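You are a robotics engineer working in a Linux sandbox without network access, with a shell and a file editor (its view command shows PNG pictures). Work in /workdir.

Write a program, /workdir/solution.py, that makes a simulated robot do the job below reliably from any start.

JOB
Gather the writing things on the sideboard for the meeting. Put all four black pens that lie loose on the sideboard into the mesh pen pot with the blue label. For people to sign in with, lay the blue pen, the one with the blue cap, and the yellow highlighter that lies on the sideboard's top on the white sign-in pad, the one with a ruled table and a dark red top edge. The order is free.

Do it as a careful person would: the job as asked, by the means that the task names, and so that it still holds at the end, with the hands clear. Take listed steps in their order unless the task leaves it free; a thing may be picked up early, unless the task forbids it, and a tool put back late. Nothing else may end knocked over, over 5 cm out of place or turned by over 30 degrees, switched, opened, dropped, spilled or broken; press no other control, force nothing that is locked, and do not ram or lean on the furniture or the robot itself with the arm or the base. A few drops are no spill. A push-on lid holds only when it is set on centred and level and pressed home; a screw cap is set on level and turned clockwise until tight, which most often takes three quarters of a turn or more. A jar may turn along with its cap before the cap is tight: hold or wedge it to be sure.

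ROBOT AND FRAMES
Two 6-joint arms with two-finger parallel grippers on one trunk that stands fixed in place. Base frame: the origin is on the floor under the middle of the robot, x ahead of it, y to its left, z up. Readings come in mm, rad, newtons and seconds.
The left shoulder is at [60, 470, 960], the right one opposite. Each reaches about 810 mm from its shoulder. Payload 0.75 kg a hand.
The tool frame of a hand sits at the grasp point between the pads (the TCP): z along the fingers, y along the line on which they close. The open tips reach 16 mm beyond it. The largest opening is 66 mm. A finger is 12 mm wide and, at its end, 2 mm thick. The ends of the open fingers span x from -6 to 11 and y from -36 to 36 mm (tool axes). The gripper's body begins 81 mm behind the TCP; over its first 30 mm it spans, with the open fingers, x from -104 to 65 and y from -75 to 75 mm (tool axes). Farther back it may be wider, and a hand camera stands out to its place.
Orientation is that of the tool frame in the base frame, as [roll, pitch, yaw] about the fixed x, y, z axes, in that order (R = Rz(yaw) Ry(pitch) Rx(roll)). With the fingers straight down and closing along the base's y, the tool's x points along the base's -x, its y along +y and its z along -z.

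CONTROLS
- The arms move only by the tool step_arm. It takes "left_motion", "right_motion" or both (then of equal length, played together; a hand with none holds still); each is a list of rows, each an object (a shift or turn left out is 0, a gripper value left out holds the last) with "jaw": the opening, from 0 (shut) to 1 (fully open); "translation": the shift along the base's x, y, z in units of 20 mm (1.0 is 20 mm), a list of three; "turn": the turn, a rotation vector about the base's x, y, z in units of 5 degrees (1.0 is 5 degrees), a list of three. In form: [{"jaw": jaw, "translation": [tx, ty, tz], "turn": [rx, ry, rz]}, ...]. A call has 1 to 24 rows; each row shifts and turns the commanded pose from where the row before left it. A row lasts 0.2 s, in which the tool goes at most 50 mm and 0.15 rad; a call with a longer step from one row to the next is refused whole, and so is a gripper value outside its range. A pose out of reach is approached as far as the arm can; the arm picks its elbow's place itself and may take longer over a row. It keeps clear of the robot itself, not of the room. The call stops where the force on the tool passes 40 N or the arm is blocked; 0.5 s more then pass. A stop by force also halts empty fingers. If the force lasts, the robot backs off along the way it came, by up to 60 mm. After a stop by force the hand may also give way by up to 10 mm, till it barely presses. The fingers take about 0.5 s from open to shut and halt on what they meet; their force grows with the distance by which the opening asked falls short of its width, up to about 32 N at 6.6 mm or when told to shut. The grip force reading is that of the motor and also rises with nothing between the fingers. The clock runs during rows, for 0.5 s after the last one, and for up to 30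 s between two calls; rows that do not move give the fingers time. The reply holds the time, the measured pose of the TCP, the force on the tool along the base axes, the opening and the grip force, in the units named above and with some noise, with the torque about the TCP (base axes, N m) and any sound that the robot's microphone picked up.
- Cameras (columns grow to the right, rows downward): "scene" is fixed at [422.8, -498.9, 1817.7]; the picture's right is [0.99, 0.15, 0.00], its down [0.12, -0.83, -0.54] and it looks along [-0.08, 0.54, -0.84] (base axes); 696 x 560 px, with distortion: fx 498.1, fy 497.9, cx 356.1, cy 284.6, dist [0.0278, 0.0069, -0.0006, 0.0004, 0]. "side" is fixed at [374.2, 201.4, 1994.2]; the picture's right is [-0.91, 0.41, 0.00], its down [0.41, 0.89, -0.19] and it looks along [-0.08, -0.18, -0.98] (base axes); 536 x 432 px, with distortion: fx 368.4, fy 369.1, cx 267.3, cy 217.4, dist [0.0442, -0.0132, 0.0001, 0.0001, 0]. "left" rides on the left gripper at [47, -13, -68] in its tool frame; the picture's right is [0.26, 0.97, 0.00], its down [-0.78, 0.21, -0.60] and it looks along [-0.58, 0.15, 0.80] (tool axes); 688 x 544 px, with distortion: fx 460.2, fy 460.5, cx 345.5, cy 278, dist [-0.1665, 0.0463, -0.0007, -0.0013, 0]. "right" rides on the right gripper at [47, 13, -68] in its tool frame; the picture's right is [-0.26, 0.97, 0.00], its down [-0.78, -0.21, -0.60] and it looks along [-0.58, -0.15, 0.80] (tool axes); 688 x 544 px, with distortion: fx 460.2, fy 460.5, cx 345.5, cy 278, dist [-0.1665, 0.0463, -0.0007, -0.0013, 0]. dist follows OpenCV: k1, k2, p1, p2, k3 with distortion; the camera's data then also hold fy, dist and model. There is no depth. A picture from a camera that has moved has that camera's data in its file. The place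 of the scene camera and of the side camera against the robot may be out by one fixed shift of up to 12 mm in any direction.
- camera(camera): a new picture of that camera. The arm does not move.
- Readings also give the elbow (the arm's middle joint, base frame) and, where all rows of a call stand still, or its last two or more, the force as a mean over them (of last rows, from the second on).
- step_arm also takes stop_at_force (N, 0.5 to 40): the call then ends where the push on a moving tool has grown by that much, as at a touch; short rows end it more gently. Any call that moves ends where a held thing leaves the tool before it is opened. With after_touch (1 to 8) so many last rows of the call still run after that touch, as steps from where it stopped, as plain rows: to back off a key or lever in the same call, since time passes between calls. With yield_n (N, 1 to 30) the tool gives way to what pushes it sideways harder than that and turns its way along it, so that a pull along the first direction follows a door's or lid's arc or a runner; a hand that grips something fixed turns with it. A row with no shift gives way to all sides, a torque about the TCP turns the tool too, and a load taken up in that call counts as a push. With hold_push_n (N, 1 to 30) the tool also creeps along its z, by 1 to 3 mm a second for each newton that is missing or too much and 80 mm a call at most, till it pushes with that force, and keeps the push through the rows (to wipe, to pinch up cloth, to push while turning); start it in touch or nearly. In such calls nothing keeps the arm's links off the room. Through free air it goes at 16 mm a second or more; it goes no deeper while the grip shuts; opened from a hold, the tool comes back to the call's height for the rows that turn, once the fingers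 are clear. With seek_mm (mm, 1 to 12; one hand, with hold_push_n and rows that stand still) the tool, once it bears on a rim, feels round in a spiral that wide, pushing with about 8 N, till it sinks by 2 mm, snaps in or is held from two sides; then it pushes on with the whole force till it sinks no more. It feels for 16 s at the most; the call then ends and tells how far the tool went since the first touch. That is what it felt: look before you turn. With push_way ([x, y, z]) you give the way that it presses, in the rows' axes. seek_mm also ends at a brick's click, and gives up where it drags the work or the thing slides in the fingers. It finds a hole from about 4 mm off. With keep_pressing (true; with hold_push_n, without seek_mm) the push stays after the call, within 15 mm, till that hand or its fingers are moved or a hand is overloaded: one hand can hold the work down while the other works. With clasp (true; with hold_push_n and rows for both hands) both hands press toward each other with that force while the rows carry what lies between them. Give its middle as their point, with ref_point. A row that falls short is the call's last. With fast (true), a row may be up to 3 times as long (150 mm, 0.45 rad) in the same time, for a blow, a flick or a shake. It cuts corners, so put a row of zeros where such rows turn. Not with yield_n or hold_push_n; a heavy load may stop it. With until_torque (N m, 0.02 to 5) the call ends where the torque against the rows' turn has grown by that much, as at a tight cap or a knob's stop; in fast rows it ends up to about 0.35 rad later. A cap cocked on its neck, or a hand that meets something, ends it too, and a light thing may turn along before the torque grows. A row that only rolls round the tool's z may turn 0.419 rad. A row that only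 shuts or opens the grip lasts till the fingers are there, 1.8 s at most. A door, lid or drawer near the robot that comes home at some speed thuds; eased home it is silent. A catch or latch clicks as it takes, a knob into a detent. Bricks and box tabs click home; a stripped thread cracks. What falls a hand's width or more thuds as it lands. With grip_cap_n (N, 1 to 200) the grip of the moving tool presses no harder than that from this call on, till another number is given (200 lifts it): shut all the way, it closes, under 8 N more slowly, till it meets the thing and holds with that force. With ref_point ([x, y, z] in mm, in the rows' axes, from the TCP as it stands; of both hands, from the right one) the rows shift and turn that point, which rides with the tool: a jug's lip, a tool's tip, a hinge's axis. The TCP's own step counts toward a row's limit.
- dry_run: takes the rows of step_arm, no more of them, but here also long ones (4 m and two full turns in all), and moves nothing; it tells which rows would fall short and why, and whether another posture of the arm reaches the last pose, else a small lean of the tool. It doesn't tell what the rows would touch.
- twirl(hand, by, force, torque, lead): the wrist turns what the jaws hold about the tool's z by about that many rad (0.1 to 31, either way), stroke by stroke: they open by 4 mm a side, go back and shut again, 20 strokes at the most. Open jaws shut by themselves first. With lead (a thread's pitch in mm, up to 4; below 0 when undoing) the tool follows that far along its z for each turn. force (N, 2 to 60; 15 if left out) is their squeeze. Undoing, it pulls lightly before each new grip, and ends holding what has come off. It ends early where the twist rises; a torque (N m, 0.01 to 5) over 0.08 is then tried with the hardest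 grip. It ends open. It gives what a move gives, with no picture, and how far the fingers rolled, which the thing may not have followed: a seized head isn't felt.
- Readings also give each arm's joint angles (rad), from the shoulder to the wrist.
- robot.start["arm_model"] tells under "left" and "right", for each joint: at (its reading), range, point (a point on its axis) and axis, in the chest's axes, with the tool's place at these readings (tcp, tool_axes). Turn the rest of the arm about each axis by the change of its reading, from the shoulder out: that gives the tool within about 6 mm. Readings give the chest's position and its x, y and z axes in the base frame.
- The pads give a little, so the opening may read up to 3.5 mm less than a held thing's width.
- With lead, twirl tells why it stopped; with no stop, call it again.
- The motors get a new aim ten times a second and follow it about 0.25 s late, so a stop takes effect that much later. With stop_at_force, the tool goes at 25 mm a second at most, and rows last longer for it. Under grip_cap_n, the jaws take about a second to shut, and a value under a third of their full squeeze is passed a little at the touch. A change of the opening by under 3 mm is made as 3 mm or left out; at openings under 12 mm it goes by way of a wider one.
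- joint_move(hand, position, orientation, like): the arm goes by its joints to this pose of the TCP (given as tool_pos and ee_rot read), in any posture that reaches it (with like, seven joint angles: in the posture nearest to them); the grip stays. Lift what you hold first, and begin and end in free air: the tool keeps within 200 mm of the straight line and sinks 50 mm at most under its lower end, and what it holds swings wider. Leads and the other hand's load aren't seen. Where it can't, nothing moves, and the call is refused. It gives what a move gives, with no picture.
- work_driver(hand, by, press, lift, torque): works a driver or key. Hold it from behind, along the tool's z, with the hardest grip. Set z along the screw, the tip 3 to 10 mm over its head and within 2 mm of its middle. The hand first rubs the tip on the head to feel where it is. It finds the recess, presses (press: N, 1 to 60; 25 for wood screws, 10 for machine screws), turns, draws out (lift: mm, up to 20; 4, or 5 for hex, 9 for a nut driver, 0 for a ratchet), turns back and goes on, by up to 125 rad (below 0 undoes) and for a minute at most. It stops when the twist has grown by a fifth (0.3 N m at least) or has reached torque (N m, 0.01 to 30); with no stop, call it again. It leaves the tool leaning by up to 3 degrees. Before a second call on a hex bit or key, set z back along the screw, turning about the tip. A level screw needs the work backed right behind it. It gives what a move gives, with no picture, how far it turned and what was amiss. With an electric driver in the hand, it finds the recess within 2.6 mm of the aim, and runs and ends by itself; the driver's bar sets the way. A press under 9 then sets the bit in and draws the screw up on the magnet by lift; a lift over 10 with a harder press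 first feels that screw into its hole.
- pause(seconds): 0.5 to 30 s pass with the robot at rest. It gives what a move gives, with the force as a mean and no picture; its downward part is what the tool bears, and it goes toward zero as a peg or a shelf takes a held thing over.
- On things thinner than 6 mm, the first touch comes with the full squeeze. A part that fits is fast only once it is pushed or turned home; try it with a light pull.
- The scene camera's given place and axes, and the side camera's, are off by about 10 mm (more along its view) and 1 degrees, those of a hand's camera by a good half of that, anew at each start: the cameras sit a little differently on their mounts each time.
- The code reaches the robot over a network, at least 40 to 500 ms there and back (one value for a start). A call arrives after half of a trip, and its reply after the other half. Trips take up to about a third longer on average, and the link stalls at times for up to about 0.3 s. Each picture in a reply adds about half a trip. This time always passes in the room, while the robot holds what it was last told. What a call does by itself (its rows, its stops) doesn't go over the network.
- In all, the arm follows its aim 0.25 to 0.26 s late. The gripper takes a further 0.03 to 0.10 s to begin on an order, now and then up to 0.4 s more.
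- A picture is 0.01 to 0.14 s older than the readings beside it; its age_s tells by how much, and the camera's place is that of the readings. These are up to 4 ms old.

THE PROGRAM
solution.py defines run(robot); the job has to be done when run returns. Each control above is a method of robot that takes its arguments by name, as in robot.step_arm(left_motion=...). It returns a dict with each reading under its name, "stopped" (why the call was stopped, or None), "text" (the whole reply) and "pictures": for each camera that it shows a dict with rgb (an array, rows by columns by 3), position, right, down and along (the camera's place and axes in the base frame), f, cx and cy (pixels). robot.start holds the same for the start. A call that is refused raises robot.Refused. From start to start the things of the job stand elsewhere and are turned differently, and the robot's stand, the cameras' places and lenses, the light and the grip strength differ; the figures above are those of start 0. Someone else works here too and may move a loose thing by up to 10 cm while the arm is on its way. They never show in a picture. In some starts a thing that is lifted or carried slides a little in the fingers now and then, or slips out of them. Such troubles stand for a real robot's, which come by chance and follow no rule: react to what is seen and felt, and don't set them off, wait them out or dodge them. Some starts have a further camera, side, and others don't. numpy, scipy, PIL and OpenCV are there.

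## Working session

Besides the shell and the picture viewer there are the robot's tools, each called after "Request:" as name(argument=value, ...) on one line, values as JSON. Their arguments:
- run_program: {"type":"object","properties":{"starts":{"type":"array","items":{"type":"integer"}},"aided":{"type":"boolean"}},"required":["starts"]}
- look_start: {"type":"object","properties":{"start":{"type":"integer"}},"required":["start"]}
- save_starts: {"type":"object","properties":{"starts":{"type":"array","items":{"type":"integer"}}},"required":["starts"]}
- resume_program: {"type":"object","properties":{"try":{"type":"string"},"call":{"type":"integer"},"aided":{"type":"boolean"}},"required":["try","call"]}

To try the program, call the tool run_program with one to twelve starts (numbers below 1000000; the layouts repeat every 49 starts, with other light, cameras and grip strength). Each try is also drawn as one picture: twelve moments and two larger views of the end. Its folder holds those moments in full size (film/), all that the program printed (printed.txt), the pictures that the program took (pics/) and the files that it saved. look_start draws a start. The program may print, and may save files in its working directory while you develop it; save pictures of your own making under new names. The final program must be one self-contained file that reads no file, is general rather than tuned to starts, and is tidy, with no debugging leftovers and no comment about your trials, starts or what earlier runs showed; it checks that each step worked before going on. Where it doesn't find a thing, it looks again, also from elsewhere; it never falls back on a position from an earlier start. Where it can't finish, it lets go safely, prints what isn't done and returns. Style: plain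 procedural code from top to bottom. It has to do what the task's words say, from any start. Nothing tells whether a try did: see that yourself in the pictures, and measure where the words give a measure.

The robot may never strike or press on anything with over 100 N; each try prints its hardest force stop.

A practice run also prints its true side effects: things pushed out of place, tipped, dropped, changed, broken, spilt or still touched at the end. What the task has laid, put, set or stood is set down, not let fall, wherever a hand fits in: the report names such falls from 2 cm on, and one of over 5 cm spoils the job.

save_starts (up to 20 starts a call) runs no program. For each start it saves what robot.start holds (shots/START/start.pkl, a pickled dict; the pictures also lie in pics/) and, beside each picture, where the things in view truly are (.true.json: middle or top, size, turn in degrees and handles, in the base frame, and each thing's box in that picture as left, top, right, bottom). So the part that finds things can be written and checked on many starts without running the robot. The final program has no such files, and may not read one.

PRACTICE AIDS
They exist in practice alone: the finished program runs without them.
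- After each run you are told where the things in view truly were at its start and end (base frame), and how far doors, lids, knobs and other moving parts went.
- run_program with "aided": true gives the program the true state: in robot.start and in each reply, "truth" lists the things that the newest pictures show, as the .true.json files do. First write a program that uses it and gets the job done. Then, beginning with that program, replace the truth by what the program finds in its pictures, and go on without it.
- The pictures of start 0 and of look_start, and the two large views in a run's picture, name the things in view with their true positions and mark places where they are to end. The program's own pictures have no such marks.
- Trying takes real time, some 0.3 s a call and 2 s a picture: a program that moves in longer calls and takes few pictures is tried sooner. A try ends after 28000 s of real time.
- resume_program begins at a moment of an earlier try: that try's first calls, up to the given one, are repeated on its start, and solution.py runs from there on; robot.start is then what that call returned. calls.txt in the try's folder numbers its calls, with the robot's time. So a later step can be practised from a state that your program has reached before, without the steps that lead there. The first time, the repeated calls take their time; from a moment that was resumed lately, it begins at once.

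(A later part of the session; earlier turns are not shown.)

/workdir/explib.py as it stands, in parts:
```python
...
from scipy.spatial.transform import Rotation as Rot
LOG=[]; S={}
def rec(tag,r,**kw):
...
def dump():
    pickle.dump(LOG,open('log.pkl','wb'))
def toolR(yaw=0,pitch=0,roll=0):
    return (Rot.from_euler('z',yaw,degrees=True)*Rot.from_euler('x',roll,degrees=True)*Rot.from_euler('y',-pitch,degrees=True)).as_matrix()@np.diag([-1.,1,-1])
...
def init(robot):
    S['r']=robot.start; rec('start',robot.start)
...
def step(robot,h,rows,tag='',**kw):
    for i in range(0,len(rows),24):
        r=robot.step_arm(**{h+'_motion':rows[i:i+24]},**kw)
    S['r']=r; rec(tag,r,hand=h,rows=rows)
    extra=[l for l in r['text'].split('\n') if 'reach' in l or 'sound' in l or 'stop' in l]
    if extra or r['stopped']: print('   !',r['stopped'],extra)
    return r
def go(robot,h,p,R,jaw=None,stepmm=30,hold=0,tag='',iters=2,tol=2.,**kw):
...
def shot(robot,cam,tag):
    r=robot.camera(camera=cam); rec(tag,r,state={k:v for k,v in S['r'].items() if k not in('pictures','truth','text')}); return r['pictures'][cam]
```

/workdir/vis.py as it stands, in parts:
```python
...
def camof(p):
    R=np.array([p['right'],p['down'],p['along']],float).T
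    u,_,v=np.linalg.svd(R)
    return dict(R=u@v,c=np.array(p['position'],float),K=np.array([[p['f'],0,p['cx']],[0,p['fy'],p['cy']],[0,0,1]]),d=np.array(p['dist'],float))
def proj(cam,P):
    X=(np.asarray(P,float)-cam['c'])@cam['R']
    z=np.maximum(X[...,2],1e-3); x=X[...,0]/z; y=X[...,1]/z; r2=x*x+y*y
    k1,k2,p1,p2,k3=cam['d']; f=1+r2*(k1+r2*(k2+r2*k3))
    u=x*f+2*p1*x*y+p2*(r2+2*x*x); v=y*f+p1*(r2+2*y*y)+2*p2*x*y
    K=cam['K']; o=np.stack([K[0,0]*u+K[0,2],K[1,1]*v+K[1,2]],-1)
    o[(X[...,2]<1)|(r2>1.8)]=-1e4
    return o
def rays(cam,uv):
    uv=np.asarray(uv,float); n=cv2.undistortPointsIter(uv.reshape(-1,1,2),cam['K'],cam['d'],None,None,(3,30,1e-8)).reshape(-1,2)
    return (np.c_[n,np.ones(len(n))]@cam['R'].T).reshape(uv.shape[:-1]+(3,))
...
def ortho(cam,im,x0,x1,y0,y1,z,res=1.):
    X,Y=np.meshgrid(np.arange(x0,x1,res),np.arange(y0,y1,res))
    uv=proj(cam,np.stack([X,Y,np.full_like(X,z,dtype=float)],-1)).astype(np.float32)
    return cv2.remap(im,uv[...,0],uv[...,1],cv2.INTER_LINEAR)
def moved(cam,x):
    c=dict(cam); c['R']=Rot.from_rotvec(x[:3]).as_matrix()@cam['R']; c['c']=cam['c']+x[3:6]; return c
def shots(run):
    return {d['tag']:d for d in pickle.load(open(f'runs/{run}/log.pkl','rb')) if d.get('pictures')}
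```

View /workdir/v/a.png

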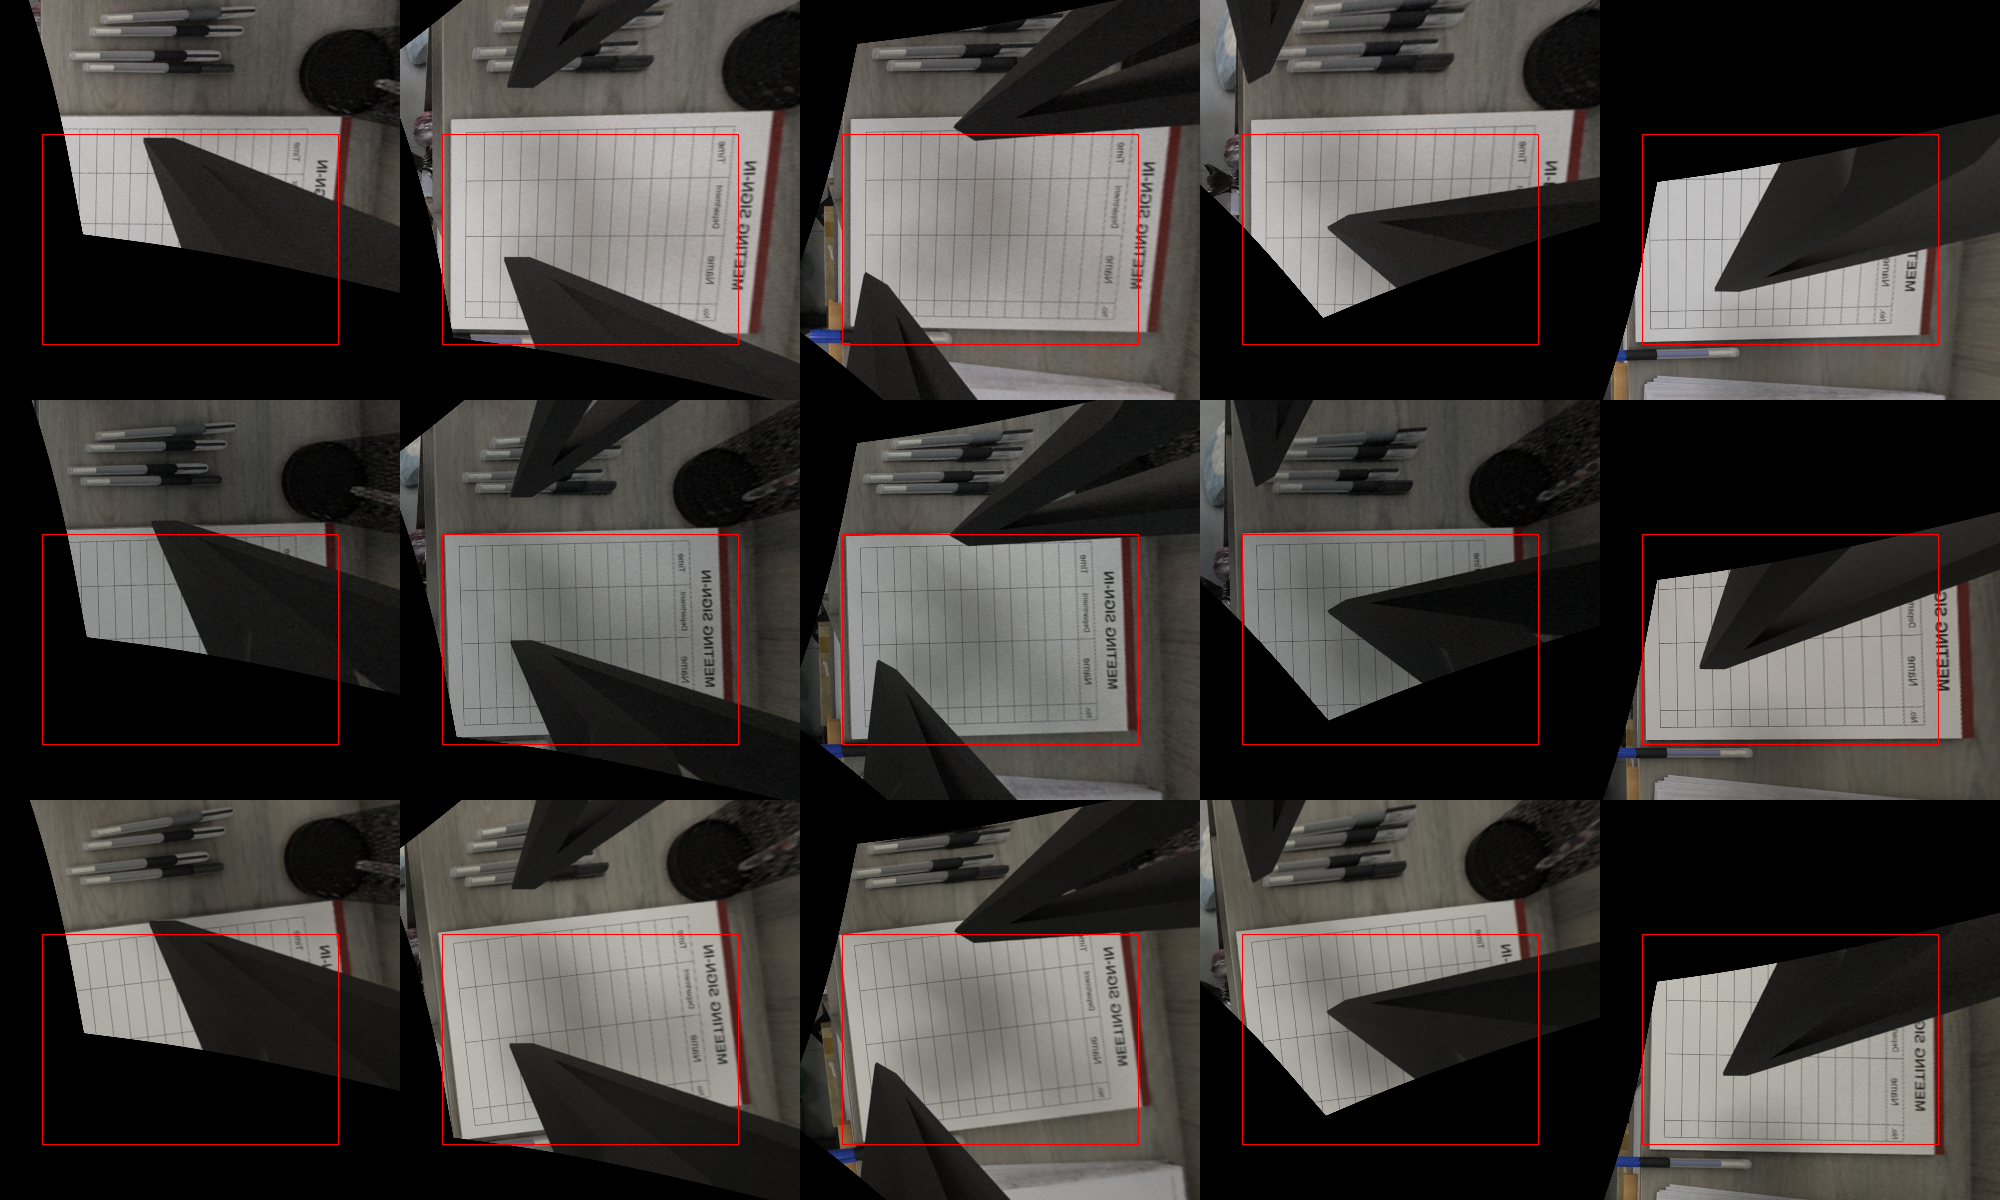

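```bash
cd /workdir; cat > t3.py <<'EOF'
from vis import *
S=shots('004_start17'); p=S['right3']['pictures']['right']; cam=camof(p)
# rough corners read off the rectified view
c0=np.array([[846-800+320,536-400-260],[1131-800+320,538-400-260],[1138-800+320,730-400-260],[851-800+320,738-400-260]],float)
uv=proj(cam,np.c_[c0,np.full(4,908)])
T=np.array([[510-148.5,-126,908],[510+148.5,-126,908],[510+148.5,84,908],[510-148.5,84,908]])
r=least_squares(lambda x:(proj(moved(cam,x),T)-uv).ravel(),np.zeros(6),x_scale=[.01]*3+[1]*3); print(r.x,r.fun)
cam=moved(cam,r.x)
im=ortho(cam,p['rgb'],510-160,510+160,-21-115,-21+115,908,0.25)
cv2.imwrite('v/a.png',im[:,:,::-1])
g=im.mean(2); 
from scipy.signal import find_peaks
for ax,sl,o in((0,g[250:500],-160),(1,g[:,400:800],-115)):
    pr=sl.mean(ax); d=ndi.gaussian_filter1d(pr,2,order=2); k,_=find_peaks(d,height=0.25); print(np.round(k*.25+o,1))
    d=abs(ndi.gaussian_filter1d(pr,2,order=1)); k,_=find_peaks(d,height=3); print('edges',np.round(k*.25+o,1))
pickle.dump(cam,open('cam17.pkl','wb'))
EOF
python3 t3.py
```

```text
[-1.45817973e-02  1.26342107e-03  1.37308801e-02 -7.75856842e+00
  2.33737861e+00  1.03010743e+01] [ 0.82650756  2.99118124 -7.025534   -2.65251959  5.30226958 -0.26438286
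  0.59519058 -1.25302746]
[-157.8 -155.2 -150.5 -134.5 -117.   -99.5  -82.2  -65.   -47.5  -30.2
  -12.8    4.5   21.5   39.    56.2   73.5   90.8   98.5  101.   108.
  121.2  124.5  129.   140.5  148. ]
edges [-157.2 -149.2 -135.  -133.8 -117.8 -116.5 -100.2  -99.   -83.   -81.5
  -65.8  -64.2  -48.2  -46.8  -31.   -29.5  -13.5  -12.     3.8    5.2
   20.8   22.5   38.2   40.    55.2   57.2   72.5   74.2   89.8  120.2
  130.   139.2  149. ]
[-107.8  -96.   -94.5  -48.     7.    74.2   91.   104.2]
edges [-94.  -49.  -47.2   8.   75.2 103.2]
```

View /workdir/v/a.png

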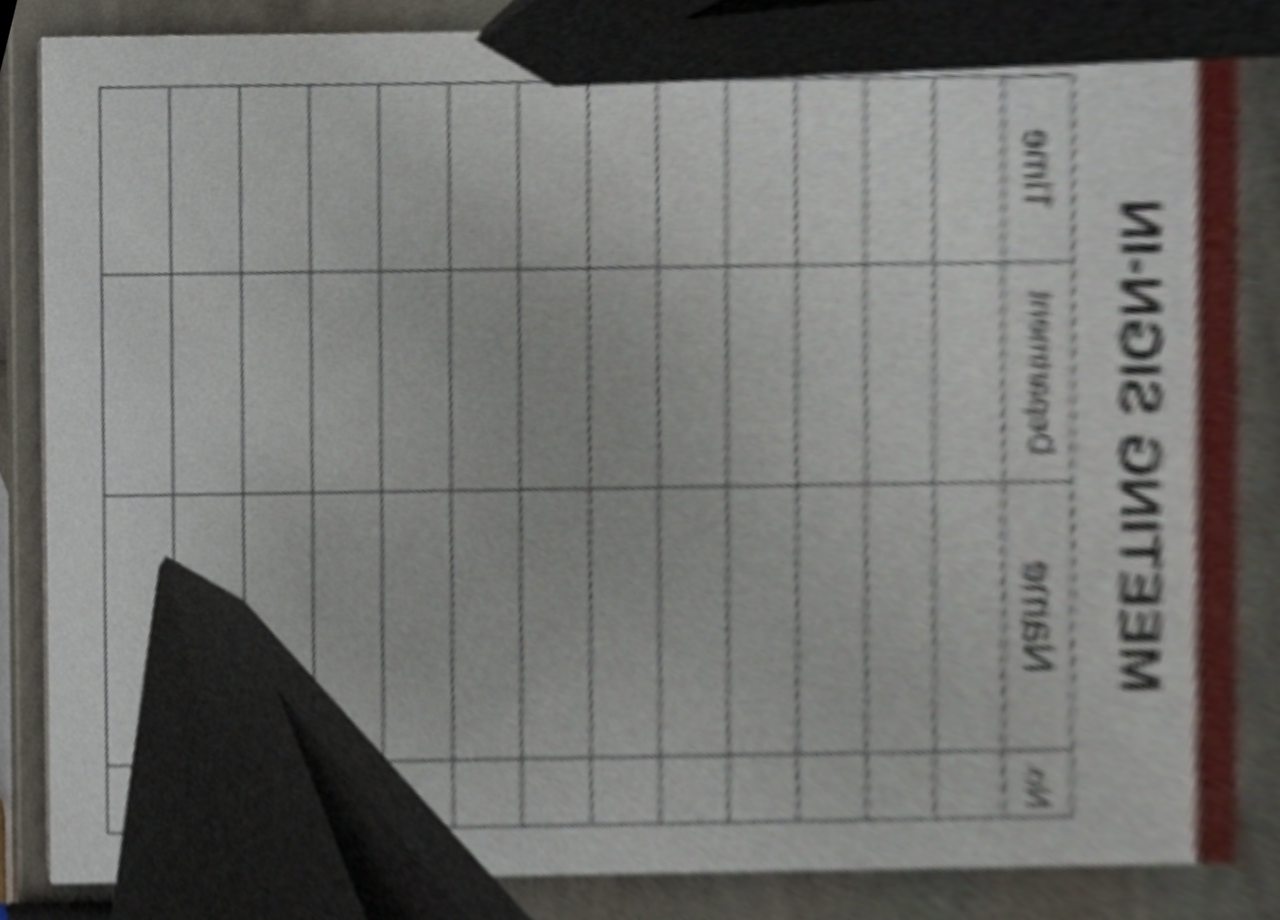

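```bash
cd /workdir; cat > padfit.py <<'EOF'
from vis import *
ROWS=np.linspace(-133.6,107.0,15); COLS=np.array([-92.4,-46.2,9.2,75.8,92.4]); RED=138.5
def model(grid,rows=None,cols=None):
    rows=ROWS if rows is None else rows; cols=COLS if cols is None else cols
    L=[]  # point, normal, kind, id
    ys=np.arange(-98,99,4.); xs=np.arange(-142,134,4.)
    for y in ys: L+= [(-148.5,y,-1,0,0,0),(RED,y,1,0,0,1)]
    for x in xs: L+= [(x,-105,0,-1,0,2),(x,105,0,1,0,3)]
    if grid:
        for i,x in enumerate(rows):
            L+=[(x,y,1,0,1,4+i) for y in np.arange(-88,89,6.) if abs(y-cols).min()>2.5]
        for i,y in enumerate(cols):
            L+=[(x,y,0,1,1,19+i) for x in np.arange(-130,88,4.) if abs(x-rows).min()>2.5]
    return np.array(L)
def measure(p,cam,ctr,w,grid):
    g=np.log(p['rgb'][:,:,1].astype(np.float32)+8)
    dark=cv2.dilate((cv2.blur(p['rgb'].max(2),(5,5))<0.36*np.percentile(p['rgb'][:,:,1],97)).astype(np.uint8),np.ones((7,7)))
    M=model(grid); s=np.arange(-w-2,w+2.01,0.25); acc=0
    def pts(t): return np.stack([ctr[0]+M[:,0,None]+M[:,2,None]*s+t*M[:,3,None],ctr[1]+M[:,1,None]+M[:,3,None]*s+t*M[:,2,None],908+0*s+0*M[:,0,None]],-1)
    for t in(-1.5,-.75,0,.75,1.5):
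        uv=proj(cam,pts(t)).astype(np.float32); acc=acc+cv2.remap(g,uv[...,0],uv[...,1],cv2.INTER_LINEAR,borderValue=np.nan)/5
    uv=proj(cam,pts(0)).astype(np.float32)
    bad=cv2.remap(dark,uv[...,0],uv[...,1],cv2.INTER_NEAREST,borderValue=1)>0
    resp=np.where(M[:,4,None]==0,-ndi.gaussian_filter1d(acc,2,axis=1,order=1)*5,ndi.gaussian_filter1d(acc,2,axis=1,order=2)*20)
    if w>5: resp=resp*(ndi.shift(np.nan_to_num(acc),(0,10),order=0)>np.log(0.62*np.percentile(p['rgb'][:,:,1],97)+8))
    resp[bad|np.isnan(resp)]=0; resp[:,:8]=0; resp[:,-8:]=0
    k=resp.argmax(1); i=np.arange(len(M)); a,b,c=resp[i,k-1],resp[i,k],resp[i,np.minimum(k+1,len(s)-1)]
    good=(b>0.09)&(a>0)&(c>0); f=0.5*(a-c)/np.minimum(a-2*b+c,-1e-9)
    q=uv[i,k]+f[:,None]*(uv[i,np.minimum(k+1,len(s)-1)]-uv[i,k])
    return M[good],q[good]
def resid(cam,ctr,M,n):
    d=n@cam['R'].T; P=cam['c']+d*((908-cam['c'][2])/d[:,2])[:,None]
    return ((P[:,:2]-ctr-M[:,:2])*M[:,2:4]).sum(1)
def fit(p,cam,ctr,sched=((35,0),(15,0),(6,0),(4,1),(2,1),(1.5,1))):
    for w,grid in sched:
        M,q=measure(p,cam,ctr,w,grid)
        if len(M)<30: return None
        n=rays(cam,q)@cam['R']
        r=least_squares(lambda x:np.r_[resid(moved(cam,x),ctr,M,n),x[:3]*3,x[3:]*(0.1 if w>5 else .01)],np.zeros(6),x_scale=[.01]*3+[1]*3,loss='cauchy',f_scale=w/8)
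        cam=moved(cam,r.x)
    return cam,M,n,resid(cam,ctr,M,n)
if __name__=='__main__':
    ctr=np.array([510,-21.]); A={}
    for run in('004_start0','004_start17','004_start7'):
        S=shots(run)
        for t in('right2','right3','right4','right7','left2','left3','left4'):
            p=S[t]['pictures'][t.rstrip('0123456789')]; c0=camof(p); o=fit(p,c0,ctr)
            if o is None: continue
            cam,M,n,e=o
            print(run,t,len(M),np.median(abs(e)).round(2),np.degrees(Rot.from_matrix(cam['R']@c0['R'].T).as_rotvec()).round(2),(cam['c']-c0['c']).round(1))
            if len(M)>450:
              for i in range(24):
                k=M[:,5]==i
                if k.sum()>5: A.setdefault(i,[]).append(np.median(e[k]))
    print({i:round(float(np.median(v)),2) for i,v in sorted(A.items())})
EOF
python3 padfit.py
```

```text
004_start0 right2 656 0.06 [4.08 2.41 0.62] [ 0.3 -2.9 -2.2]
004_start0 right3 694 0.09 [4.19 2.31 0.64] [ 0.3 -1.6 -4.1]
004_start0 right4 158 0.08 [-25.64   4.88  -2.29] [  8.6 148.9 -21.9]
004_start0 right7 214 0.24 [ 4.44 -1.63  3.26] [-16.4 -13.2 -14.7]
004_start0 left2 61 0.01 [  3.29 -30.6   -3.47] [  11.    25.2 -191.4]
004_start0 left3 272 0.07 [3.89 8.92 0.77] [32.6  5.  49.5]
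004_start17 right2 601 0.06 [-0.25 -0.37  1.55] [-6.8  2.4  6.7]
004_start17 right3 697 0.08 [-0.21 -0.12  1.6 ] [-6.4 -0.3  7.2]
004_start17 right4 387 0.05 [-0.48 -0.62  1.52] [-5.5  6.   6.8]
004_start17 right7 246 0.11 [-0.48 -0.63  1.56] [-34.3   8.6  15.3]
004_start17 left2 58 0.04 [ -2.4  -26.98  -2.48] [  26.7   28.  -190.7]
004_start17 left3 170 0.07 [-1.03 10.51  0.24] [33.6 21.4 38.2]
004_start7 right2 634 0.08 [-0.28 -0.3   6.71] [-5.1 -0.   1.8]
004_start7 right3 673 0.09 [-0.32 -0.34  6.72] [-3.1 -2.   2.3]
004_start7 right7 219 0.16 [-5.35  8.47  1.41] [57.8 27.  21.2]
004_start7 left3 195 0.12 [-1.03  5.54 -1.34] [ 8.6 18.8 32.7]
{0: 0.09, 1: 0.1, 2: 0.02, 3: 0.07, 4: -0.05, 5: -0.06, 6: 0.07, 7: 0.01, 8: -0.02, 9: 0.08, 10: 0.02, 11: 0.1, 12: 0.04, 13: -0.07, 14: 0.01, 15: -0.01, 16: -0.2, 17: -0.18, 18: -0.2, 19: 0.08, 20: 0.02, 21: -0.72, 22: -0.14, 23: 0.08}
```

```bash
cd /workdir; sed -i 's/COLS=np.array(\[-92.4,-46.2,9.2,75.8,92.4\])/COLS=np.array([-92.4,-46.2,9.24,75.8,92.4])/' padfit.py; cat > t4.py <<'EOF'
from padfit import *
import sys
ctr=np.array([510,-21.]); rng=np.random.default_rng(0); out=[]
for run in sys.argv[1:]:
    S=shots(run); last={}
    for t,d in S.items():
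        if t=='start': continue
        h=t.rstrip('0123456789'); p=d['pictures'][h]; c0=camof(p); tcp=np.array(d['state'][h+'_tool_pos'])
        if t in('left0','right17'): continue
        best=None
        for k in range(40):
            x=last.get(h,np.zeros(6))+np.r_[rng.normal(0,.02 if h in last else .04,3),rng.normal(0,3,3)]*(k>0)
            o=fit(p,moved(c0,x),ctr,((12,0),(6,1),(4,1),(2,1),(1.2,1)))
            if o is None: continue
            sc=(abs(o[3])<0.3).sum()+2*((abs(o[3])<0.3)&(o[1][:,4]==0)).sum()
            if np.linalg.norm(o[0]['c']-c0['c'])<25 and(best is None or sc>best[0]): best=(sc,o)
            if best and best[0]>900: break
        if best is None: print(run,t,'none'); continue
        cam,M,n,e=best[1]; x=np.r_[Rot.from_matrix(cam['R']@c0['R'].T).as_rotvec(),cam['c']-c0['c']]
        dt=Rot.from_rotvec(x[:3]).apply(tcp-c0['c'])+cam['c']-tcp
        print(run,t,best[0],np.median(abs(e)).round(2),'rot',np.degrees(x[:3]).round(2),'cam',x[3:].round(1),'tcp',dt.round(1),np.delete(d['state'][h+'_joint angles'],2).round(2),flush=True)
        if best[0]>400: last[h]=x
        out.append((run,t,best[0],cam,M,n,e))
pickle.dump(out,open('fits_'+sys.argv[1]+'.pkl','wb'))
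EOF
(OMP_NUM_THREADS=1 python3 t4.py 004_start0 > o0.txt &  OMP_NUM_THREADS=1 python3 t4.py 004_start7 > o7.txt; wait); cat o0.txt o7.txt | cut -c5-
```

```text
start0 right0 324 0.04 rot [4.65 1.49 0.32] cam [  0.2 -15.2  -2.2] tcp [-1.5 -9.4 -4.2] [0.67 0.27 1.15 0.   1.72 0.67]
start0 right1 521 0.07 rot [4.44 1.95 0.29] cam [ 0.  -2.4 -2.3] tcp [-2.3  3.2 -4.7] [0.78 0.46 0.96 0.   1.73 0.78]
start0 right2 901 0.06 rot [4.08 2.4  0.62] cam [ 0.2 -2.9 -2.3] tcp [-2.6  2.6 -4.9] [0.9  0.61 0.74 0.   1.8  0.9 ]
start0 right3 917 0.09 rot [4.2  2.31 0.65] cam [ 0.3 -1.7 -4.1] tcp [-2.6  3.8 -4.7] [0.89 0.61 0.73 0.01 1.8  0.36]
start0 right4 605 0.05 rot [4.02 2.5  0.47] cam [-0.5 -3.6 -0.7] tcp [-3.3  1.6 -4.5] [ 0.9   0.62  0.74 -0.    1.79  1.42]
start0 right7 750 0.06 rot [3.24 2.82 0.74] cam [ 1.  -2.1 -2.7] tcp [-1.3  1.7 -6.6] [ 1.    0.58  0.83 -0.29  1.54  0.98]
start0 right8 641 0.07 rot [ 2.49  3.54 -0.29] cam [ 0.2 -2.3 -4. ] tcp [-2.2 -1.1 -9.1] [ 1.16  0.39  1.31 -0.51  1.25  1.27]
start0 right9 431 0.08 rot [ 2.85  3.34 -0.82] cam [-1. -2. -3.] tcp [-3.3 -1.2 -7.9] [ 1.07  0.16  1.65 -0.51  1.11  1.24]
start0 right10 218 0.05 rot [ 3.24  2.74 -1.01] cam [16.2 -1.2 -4.6] tcp [14.3 -0.4 -8.8] [ 0.97 -0.04  1.9  -0.51  1.02  1.18]
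start0 right11 none
start0 right12 none
start0 right13 521 0.1 rot [4.66 1.56 0.53] cam [-0.2  0.4 -5.8] tcp [-2.3  6.2 -3.6] [ 0.71  0.34  1.04  0.    1.77 -0.34]
start0 right14 623 0.08 rot [4.91 1.04 0.38] cam [-1.   1.9 -6. ] tcp [-2.4  6.7 -1. ] [ 0.65  0.41  0.94  0.14  1.68 -0.9 ]
start0 right15 none
start0 right16 346 0.07 rot [4.49 1.95 0.35] cam [ 0.2 -2.4 -2.1] tcp [-2.   3.3 -4.5] [0.78 0.45 0.97 0.   1.71 0.78]
start0 left1 none
start0 left2 405 0.07 rot [ 3.91 -1.43  1.18] cam [  3.2 -10.5  -8.8] tcp [ 4.5 -4.9 -6.5] [ 0.9   0.6   0.74 -0.    1.79  0.9 ]
start0 left3 650 0.09 rot [ 3.72 -1.31  1.08] cam [-1.9 -8.2 -6.9] tcp [-0.1 -2.8 -6.5] [0.9  0.62 0.74 0.   1.8  0.37]
start0 left4 none
start0 left5 525 0.07 rot [ 3.19 -1.77  1.37] cam [ 4.6 -9.7 -7.6] tcp [ 5.7 -5.4 -4.7] [ 1.01  0.57  0.85 -0.29  1.54  0.98]
start0 left6 594 0.08 rot [ 2.68 -2.64  0.73] cam [ 7.  -9.3 -6.8] tcp [ 8.4 -6.7 -2.7] [ 1.16  0.39  1.31 -0.51  1.24  1.27]
start0 left7 291 0.04 rot [ 2.95 -2.51  0.17] cam [ 7.   3.7 -5.8] tcp [ 8.5  5.7 -1.8] [ 1.1   0.25  1.66 -0.54  1.04  1.33]
start0 left8 598 0.08 rot [ 2.77 -2.08  0.88] cam [ 2.2 -8.8 -7.8] tcp [ 3.6 -6.  -5.7] [ 1.11  0.56  1.04 -0.38  1.16  0.84]
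start0 left9 none
start7 right0 214 0.04 rot [-0.41 -0.44  6.78] cam [ 12.5 -13.8   1.5] tcp [14.2 -8.7  1.9] [0.67 0.27 1.15 0.   1.72 0.66]
start7 right1 442 0.05 rot [-0.48 -0.4   6.75] cam [ -4.7 -13.    2. ] tcp [-3.1 -7.8  2.4] [ 0.79  0.45  0.96 -0.    1.72  0.79]
start7 right2 809 0.08 rot [-0.29 -0.3   6.71] cam [-5.1 -0.   1.8] tcp [-3.5  5.3  2.1] [ 0.9   0.61  0.74 -0.    1.8   0.89]
start7 right3 927 0.09 rot [-0.32 -0.34  6.73] cam [-3.1 -2.1  2.3] tcp [-4.5  3.   2.5] [0.9  0.62 0.71 0.   1.81 0.37]
start7 right4 591 0.06 rot [-0.24 -0.32  6.68] cam [-6.1  3.2  2.1] tcp [-1.8  7.2  2.4] [ 0.9   0.62  0.74 -0.    1.8   1.43]
start7 right7 642 0.06 rot [-2.5  -0.39  6.34] cam [-5.8  0.2  1. ] tcp [-4.4  5.7  1.9] [ 1.01  0.58  0.84 -0.3   1.54  0.98]
start7 right8 600 0.06 rot [-3.48 -0.52  6.02] cam [-6.1  0.9  0.6] tcp [-4.8  6.9  1.8] [ 1.16  0.38  1.31 -0.51  1.25  1.27]
start7 right9 512 0.07 rot [-3.4  -0.45  6.25] cam [-5.5  0.8  1.3] tcp [-4.2  7.   2.4] [ 1.07  0.16  1.66 -0.51  1.12  1.25]
start7 right10 265 0.09 rot [-3.26 -0.56  6.47] cam [12.5 -0.4  0.7] tcp [13.9  6.2  1.9] [ 0.97 -0.04  1.9  -0.5   1.01  1.18]
start7 right11 52 0.12 rot [ 2.01  8.42 14.26] cam [  4.7 -15.6   4.9] tcp [-0.4  3.9 -5.9] [ 0.9   0.07  1.92 -0.53  0.89  1.18]
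start7 right12 none
start7 right13 441 0.1 rot [-0.65 -0.44  6.79] cam [ 0.2 -2.5  2.8] tcp [-3.6  0.7  2.7] [ 0.7   0.32  1.06  0.    1.75 -0.34]
start7 right14 626 0.07 rot [-0.64 -1.73  6.65] cam [ 2.3 -1.8  1.6] tcp [-2.7 -1.4  1.2] [ 0.66  0.43  0.92  0.14  1.69 -0.9 ]
start7 right15 227 0.04 rot [-0.46 -0.44  6.74] cam [ 12.4 -13.5   1.4] tcp [14.2 -8.4  1.8] [ 0.67  0.27  1.14 -0.    1.74  0.68]
start7 right16 374 0.06 rot [-0.32 -0.41  6.82] cam [-4.7 -0.6  1.7] tcp [-3.1  4.8  2.1] [0.78 0.45 0.96 0.   1.72 0.78]
start7 left1 225 0.04 rot [-0.84 -0.17 -1.1 ] cam [-8.1 12.2  0.9] tcp [-7.6 10.3  0.9] [ 0.76  0.4   1.05 -0.    1.69  0.76]
start7 left2 550 0.08 rot [-0.91  0.05 -1.08] cam [-8.2 12.   1.7] tcp [-8.  10.   1.5] [ 0.9   0.61  0.73 -0.    1.8   0.89]
start7 left3 773 0.11 rot [-0.85  0.26 -1.19] cam [-7.3  3.6  1.1] tcp [-7.8  1.6  1.1] [0.9  0.62 0.74 0.   1.8  0.37]
start7 left4 274 0.04 rot [-0.81 -0.34 -1.05] cam [-6.9  8.2  1. ] tcp [-5.8  6.5  0.7] [ 0.9   0.62  0.71 -0.    1.82  1.42]
start7 left5 633 0.07 rot [-0.51  0.03 -1.49] cam [-8.6 -0.5 -1.2] tcp [-8.3 -2.7 -1.4] [ 1.01  0.58  0.84 -0.3   1.54  0.98]
start7 left6 633 0.09 rot [-0.29  0.14 -1.59] cam [-9.1 -0.4 -2.4] tcp [-8.8 -2.6 -2.7] [ 1.16  0.39  1.31 -0.51  1.25  1.27]
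start7 left7 303 0.05 rot [-0.28  0.22 -1.52] cam [-10.1  12.4  -2. ] tcp [-9.9 10.2 -2.4] [ 1.1   0.26  1.66 -0.54  1.04  1.34]
start7 left8 691 0.08 rot [-0.29 -0.03 -1.53] cam [-8.6  2.2 -2.8] tcp [-8.9  0.1 -2.7] [ 1.11  0.56  1.04 -0.38  1.17  0.84]
start7 left9 228 0.04 rot [-0.8  -0.31 -1.09] cam [-8.5 12.3  0.5] tcp [-7.8 10.4  0.5] [0.75 0.39 1.06 0.   1.7  0.75]
```

```bash
cd /workdir; cat > t5.py <<'EOF'
from padfit import *
import sys
ctr=np.array([510,-21.])
def axes(am,q):
    R=np.eye(3); t=np.array([0,0,960.]); A=[];P=[]
    for i in range(7):
        a=np.array(am['axis'][i]); 
        if not a.any(): continue
        a=a/np.linalg.norm(a); pt=np.array(am['point'][i])
        A.append(R@a); P.append(R@pt+t)
        Q=Rot.from_rotvec(a*(q[i]-am['at'][i])).as_matrix(); t=t+R@(pt-Q@pt); R=R@Q
    return np.array(A),np.array(P),R@np.array(am['tcp'])+t
def corr(c0,A,P,x,dq=0):
    R=c0['R']@Rot.from_rotvec(x[6:9]).as_matrix(); c=c0['c']+c0['R']@x[9:12]
    off=x[:6]+dq
    for i in range(5,-1,-1):
        Q=Rot.from_rotvec(A[i]*off[i]).as_matrix(); R=Q@R; c=Q@(c-P[i])+P[i]
    o=dict(c0); o['R']=R; o['c']=c; return o
if __name__=='__main__':
  for run,h,seed in(('004_start0','right',(2,3,7,8,14)),('004_start0','left',(3,5,6,8)),('004_start7','right',(2,3,7,8,14)),('004_start7','left',(5,6,8))):
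    S=shots(run); am=S['start']['arm_model'][h]; V={}
    for t,d in S.items():
        if t.startswith(h) and t not in('left0','right17'):
            A,P,tcp=axes(am,d['state'][h+'_joint angles']); V[t]=dict(p=d['pictures'][h],c0=camof(d['pictures'][h]),A=A,P=P,tcp=np.array(d['state'][h+'_tool_pos']),F=d['state'][h+'_contact_force'])
    for r_,t,sc,cam,M,n,e in pickle.load(open(f'fits_{run}.pkl','rb')):
        if t in V and int(t[len(h):]) in seed: V[t].update(M=M,n=n)
    x=np.zeros(15); sig=np.r_[[.05]*6,[.01]*3,[5]*3,[1e-3]*3]
    def f(x): return np.r_[np.concatenate([resid(corr(v['c0'],v['A'],v['P'],x),ctr,v['M'],v['n']) for v in V.values() if 'M' in v]),x/sig*2]
    for it in range(3):
        x=least_squares(f,x,x_scale=sig,loss='soft_l1',f_scale=.5).x
        for t,v in V.items():
            cam=corr(v['c0'],v['A'],v['P'],x); o=fit(v['p'],cam,ctr,((4,1),(2,1),(1.2,1)))
            if o is None or len(o[1])<150: v.pop('M',0); continue
            v['M'],v['n']=o[1],o[2]
            if it==2:
                rv=Rot.from_matrix(o[0]['R']@cam['R'].T).as_rotvec(); dt=Rot.from_rotvec(rv).apply(v['tcp']-cam['c'])+o[0]['c']-v['tcp']
                print('  ',t,len(o[1]),np.degrees(rv).round(2),dt.round(1),'rms',np.std(resid(cam,ctr,o[1],o[2])).round(2),v['F'])
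    print(run,h,np.degrees(x[:6]).round(2),np.degrees(x[6:9]).round(2),x[9:12].round(1))
EOF
python3 t5.py
```

```text
   right0 246 [ 0.26 -0.13  0.1 ] [ 0.6 -1.4 -0.7] rms 0.66 [-7.4, -5.2, -2.8]
   right1 418 [ 0.23 -0.12  0.05] [ 0.2 -1.1 -1.1] rms 0.35 [-16.9, -17.3, -10.0]
   right2 656 [ 0.24 -0.05  0.05] [ 0.  -1.  -1.5] rms 0.59 [-17.7, -23.9, -11.6]
   right3 694 [ 0.18 -0.31  0.07] [-1.3 -0.4 -1.3] rms 0.65 [-6.0, -7.5, -2.0]
   right4 415 [ 0.38  0.11 -0.01] [ 1.1 -1.9 -1.1] rms 0.69 [9.6, 12.0, 6.2]
   right7 573 [ 0.04 -0.    0.16] [-0.  -0.6  0.2] rms 0.32 [16.6, 25.0, 8.2]
   right8 503 [-0.11  0.07  0.21] [-0.3 -0.2  0.5] rms 0.44 [-3.0, -7.3, -7.3]
   right9 311 [-0.11  0.17  0.2 ] [-0.7 -0.6  1.3] rms 0.39 [9.3, 16.1, 1.2]
   right10 168 [-0.02 -0.02  0.26] [-0.1 -0.2  0.3] rms 0.58 [4.5, 8.8, 0.2]
   right13 368 [ 0.09 -0.58  0.13] [-2.1 -1.   0. ] rms 0.96 [9.2, 9.5, 8.6]
   right14 545 [ 0.33 -0.94 -0.11] [-3.4 -2.5 -0.6] rms 1.2 [-17.8, -13.9, -10.8]
   right15 240 [0.9  0.1  0.39] [ 1.9 -2.9 -1.8] rms 0.46 [18.0, 14.4, 10.2]
   right16 303 [ 0.33 -0.13  0.11] [ 0.3 -1.1 -1. ] rms 0.26 [-16.0, -16.3, -8.8]
004_start0 right [-1.02 -0.21  0.26  4.58 -1.07 15.22] [ -0.23   9.73 -12.48] [-16.1   0.3   6.1]
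   left2 326 [0.4  0.04 0.11] [-0.7 -1.4  1.1] rms 0.37 [-17.3, 21.3, -12.2]
   left3 518 [0.39 0.13 0.07] [ 0.3 -0.7  1.2] rms 0.47 [14.9, -18.8, 8.4]
   left5 421 [0.13 0.09 0.03] [-0.4 -1.1  1. ] rms 0.49 [1.6, -1.4, -6.7]
   left6 441 [ 0.06 -0.04 -0.08] [ 0.7  0.3 -0.4] rms 0.32 [8.0, -19.5, 2.8]
   left7 200 [ 0.04 -0.21 -0.06] [ 1.8  0.4 -1.3] rms 0.46 [-4.1, 4.8, -5.8]
   left8 526 [ 0.08  0.13 -0.04] [ 0.3 -0.4  0.2] rms 0.48 [-2.4, 6.5, 1.3]
   left9 185 [ 0.76 -0.23  0.23] [-1.3 -3.4 -0.4] rms 0.54 [12.3, -12.0, 3.2]
004_start0 left [ 0.26  1.21 -0.99 -3.09  1.86  0.36] [-0.38  0.09 -0.26] [-10.5  -3.6  -0.2]
   right0 189 [-0.   -0.09 -0.01] [-0.3 -0.4 -0.6] rms 0.31 [-14.3, -10.6, -8.3]
   right1 408 [ 0.03 -0.03 -0.01] [ 0.1 -0.1 -0.3] rms 0.19 [-14.8, -15.6, -10.5]
   right2 634 [-0.01  0.01 -0.05] [ 0.2 -0.  -0.4] rms 0.29 [-16.1, -20.7, -10.8]
   right3 673 [ 0.13  0.03 -0.03] [ 0.2 -0.4 -0. ] rms 0.24 [-13.4, -15.7, -8.1]
   right4 417 [-0.18  0.01 -0.09] [ 0.1  0.7 -0.1] rms 0.2 [13.3, 17.3, 9.2]
   right7 522 [-0.09 -0.04 -0.11] [ 0.3 -0.  -0.3] rms 0.34 [3.7, 4.5, -4.2]
   right8 499 [-0.1  -0.04 -0.14] [ 0.2  0.4 -0.5] rms 0.38 [-2.8, -10.5, -6.8]
   right9 378 [-0.05 -0.07 -0.06] [-0.   0.5 -0. ] rms 0.32 [8.6, 16.8, 1.7]
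   right10 204 [ 0.18 -0.17  0.12] [ 0.2 -0.2 -0.9] rms 0.32 [6.5, 9.7, -0.3]
   right13 339 [ 0.14  0.04 -0.  ] [-0.  -0.5 -0.1] rms 0.29 [-15.4, -11.5, -9.8]
   right14 512 [ 0.16 -0.01 -0.02] [-0.  -0.5 -0.7] rms 0.26 [9.9, 6.9, 7.5]
   right15 240 [ 0.56 -0.03  0.2 ] [ 0.4 -1.9 -1.9] rms 0.25 [16.6, 13.6, 9.4]
   right16 312 [ 0.1  -0.04  0.  ] [-0.  -0.4 -0.6] rms 0.19 [-16.4, -15.6, -11.0]
004_start7 right [ 0.52  0.23 -0.39 -0.78 -0.09 -6.21] [ 0.38  0.08 -0.19] [ 2.2 -0.6 -4.1]
   left1 163 [ 0.19 -0.27  0.04] [ 0.1 -0.9 -0.8] rms 0.34 [-16.1, 15.2, -10.6]
   left2 452 [-0.11  0.03 -0.05] [ 0.1  0.2 -0.1] rms 0.22 [-17.4, 23.1, -12.1]
   left3 611 [-0.13 -0.   -0.09] [-0.2  0.5  0. ] rms 0.32 [12.6, -15.3, 7.7]
   left4 238 [-0.24 -0.36 -0.08] [ 0.1  1.1 -2.3] rms 0.3 [11.1, -15.4, 9.4]
   left5 502 [-0.02  0.05 -0.04] [0.  0.1 0.2] rms 0.24 [16.6, -24.1, 8.0]
   left6 494 [-0.    0.06  0.01] [-0.2 -0.1  0.4] rms 0.25 [8.0, -19.7, 4.1]
   left7 205 [-0.01 -0.03  0.01] [ 0.3 -0.4 -0.3] rms 0.29 [5.5, -11.7, -0.6]
   left8 569 [-0.04 -0.06 -0.  ] [-0.2  0.2  0. ] rms 0.3 [-6.9, 15.1, -2.8]
   left9 222 [ 0.31 -0.46  0.17] [-0.7 -1.  -0.7] rms 0.19 [2.1, -3.8, -4.8]
004_start7 left [ 0.13 -0.12  0.38 -0.03 -0.57 -1.43] [ 0.32 -0.21 -0.71] [ 0.7 -4.6 -6.2]
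```

```bash
cd /workdir; sed -i 's/^LOG=\[\]; S={}/LOG=[]; S={}\nimport builtins\n_f=open("out.txt","w")\ndef print(*a,**k): builtins.print(*a,file=_f,flush=True)/' explib.py; cat > e3.py <<'EOF'
def look(h,cam_pos,along,upish):
    sg=1 if h=='right' else -1
    C=np.array([[-0.26*sg,0.97,0],[-0.78,-0.21*sg,-0.6],[-0.58,-0.15*sg,0.8]]).T
    a=np.array(along,float); a/=np.linalg.norm(a); d=-np.array(upish,float); d-=a*(d@a); d/=np.linalg.norm(d)
    W=np.array([np.cross(d,a),d,a]).T; u,_,v=np.linalg.svd(W@C.T); R=u@v
    return np.array(cam_pos)-R@np.array([47,13*sg,-68]),R
def run(robot):
    init(robot)
    for j in(1,.6,.4,.3,.2,.15,0,1):
        step(robot,'right',[{'jaw':j},{},{},{}]); print(j,S['r']['right_opening']); shot(robot,'right',f'j{j}')
    go(robot,'right',(330,-100,1080),toolR(0,0),tag='r')
    go(robot,'left',(330,170,1130),toolR(-90,50),tag='l')
    shot(robot,'left','s0')
    go(robot,'right',(330,-100,1080),toolR(90,0),tag='r')
    shot(robot,'left','s1')
    go(robot,'right',(330,-100,1080),toolR(90,0),jaw=0.25,hold=3,tag='r')
    shot(robot,'left','s2')
    dump()
EOF
cat explib.py e3.py > solution.py
```

```text
(no output)
```

Request:
run_program(starts=[17])

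```text
start 17: the program ran to its end; ended at 27 s after 27 calls; force stops 0; side effects: none; picture: runs/005_start17/film.png
truly, at the start (base frame, mm): gel pen middle [480.0, -226.0, 905.0], turned 88.0 degrees; blue-labelled pen pot middle [395.0, -343.0, 949.0], turned 111.0 degrees; gel pen middle [469.0, -211.0, 905.0], turned 90.0 degrees; gel pen middle [449.0, -187.0, 905.0], turned 90.0 degrees; gel pen middle [463.0, -175.0, 905.0], turned 91.0 degrees; gel pen middle [397.0, 97.0, 905.0], turned -90.0 degrees; sign-in pad middle [510.0, -21.0, 904.0], turned -90.0 degrees; highlighter middle [391.0, 397.0, 908.0], turned -90.0 degrees; highlighter cap middle [343.0, 397.0, 909.0], turned -90.0 degrees; start key middle [512.0, 601.0, 919.0], slid to -0.0 (shut 0.0, open 2.0); second key middle [512.0, 620.0, 919.0], slid to -0.0 (shut 0.0, open 2.0); minute key middle [512.0, 639.0, 919.0], slid to -0.0 (shut 0.0, open 2.0); guest sign middle [577.0, -351.0, 1029.0], turned -90.0 degrees; digital timer middle [520.0, 620.0, 909.0], turned -90.0 degrees; pen cap middle [511.0, -187.0, 906.0], turned 90.0 degrees; chair sign middle [577.0, -351.0, 1014.0], turned -90.0 degrees
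truly, at the end (base frame, mm): gel pen middle [480.0, -226.0, 905.0], turned 88.0 degrees; blue-labelled pen pot middle [395.0, -343.0, 949.0], turned 111.0 degrees; gel pen middle [469.0, -211.0, 905.0], turned 90.0 degrees; gel pen middle [449.0, -187.0, 905.0], turned 90.0 degrees; gel pen middle [463.0, -175.0, 905.0], turned 91.0 degrees; gel pen middle [397.0, 97.0, 905.0], turned -90.0 degrees; sign-in pad middle [510.0, -21.0, 904.0], turned -90.0 degrees; highlighter middle [391.0, 397.0, 908.0], turned -90.0 degrees; pen cap middle [334.0, 97.0, 906.0], turned -90.0 degrees; pen cap middle [511.0, -187.0, 906.0], turned 90.0 degrees; pen cap middle [525.0, -174.0, 906.0], turned 91.0 degrees; pen cap middle [531.0, -211.0, 906.0], turned 90.0 degrees; pen cap middle [614.0, -150.0, 1015.0], turned -92.0 degrees; pen cap middle [542.0, -228.0, 906.0], turned 88.0 degrees; printed handout middle [511.0, 243.0, 903.0], its own corners [[355.0, 337.0, 903.0], [371.0, 127.0, 903.0], [667.0, 149.0, 903.0], [651.0, 359.0, 903.0]], 100% lying open; printed handout middle [513.0, 244.0, 904.0], its own corners [[358.0, 340.0, 904.0], [371.0, 130.0, 904.0], [667.0, 148.0, 904.0], [655.0, 358.0, 904.0]], 100% lying open
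truly, parts that move: start key slides from 0 (shut) to 2 (open) mm: -0 at the start, -0 to -0 on the way, -0 at the end; second key slides from 0 (shut) to 2 (open) mm: -0 at the start, -0 to -0 on the way, -0 at the end; minute key slides from 0 (shut) to 2 (open) mm: -0 at the start, -0 to -0 on the way, -0 at the end
```

```bash
cd /workdir; cat > t6.py <<'EOF'
from vis import *
S=shots('005_start17'); o=[]
for t,c in(('j1','right'),('j0.2','right'),('j0','right'),('s0','left'),('s1','left'),('s2','left')):
    im=S[t]['pictures'][c]['rgb']; o.append((255*(im/255.)**0.55).astype(np.uint8)[:,:,::-1])
cv2.imwrite('v/a.png',np.vstack([np.hstack(o[:3]),np.hstack(o[3:])]))
EOF
python3 t6.py; head -9 runs/005_start17/out.txt
```

```text
1 66.0
0.6 40.0
0.4 26.0
0.3 20.0
0.2 13.0
0.15 10.0
0 0.0
1 65.8
r right t 15.3 cmd [ 330. -100. 1080.] err [-2.6 -2.8 -2. ] [-0.21  0.34  0.09] F [-11.7, -17.9, -10.6] open 65.8 0.1
```

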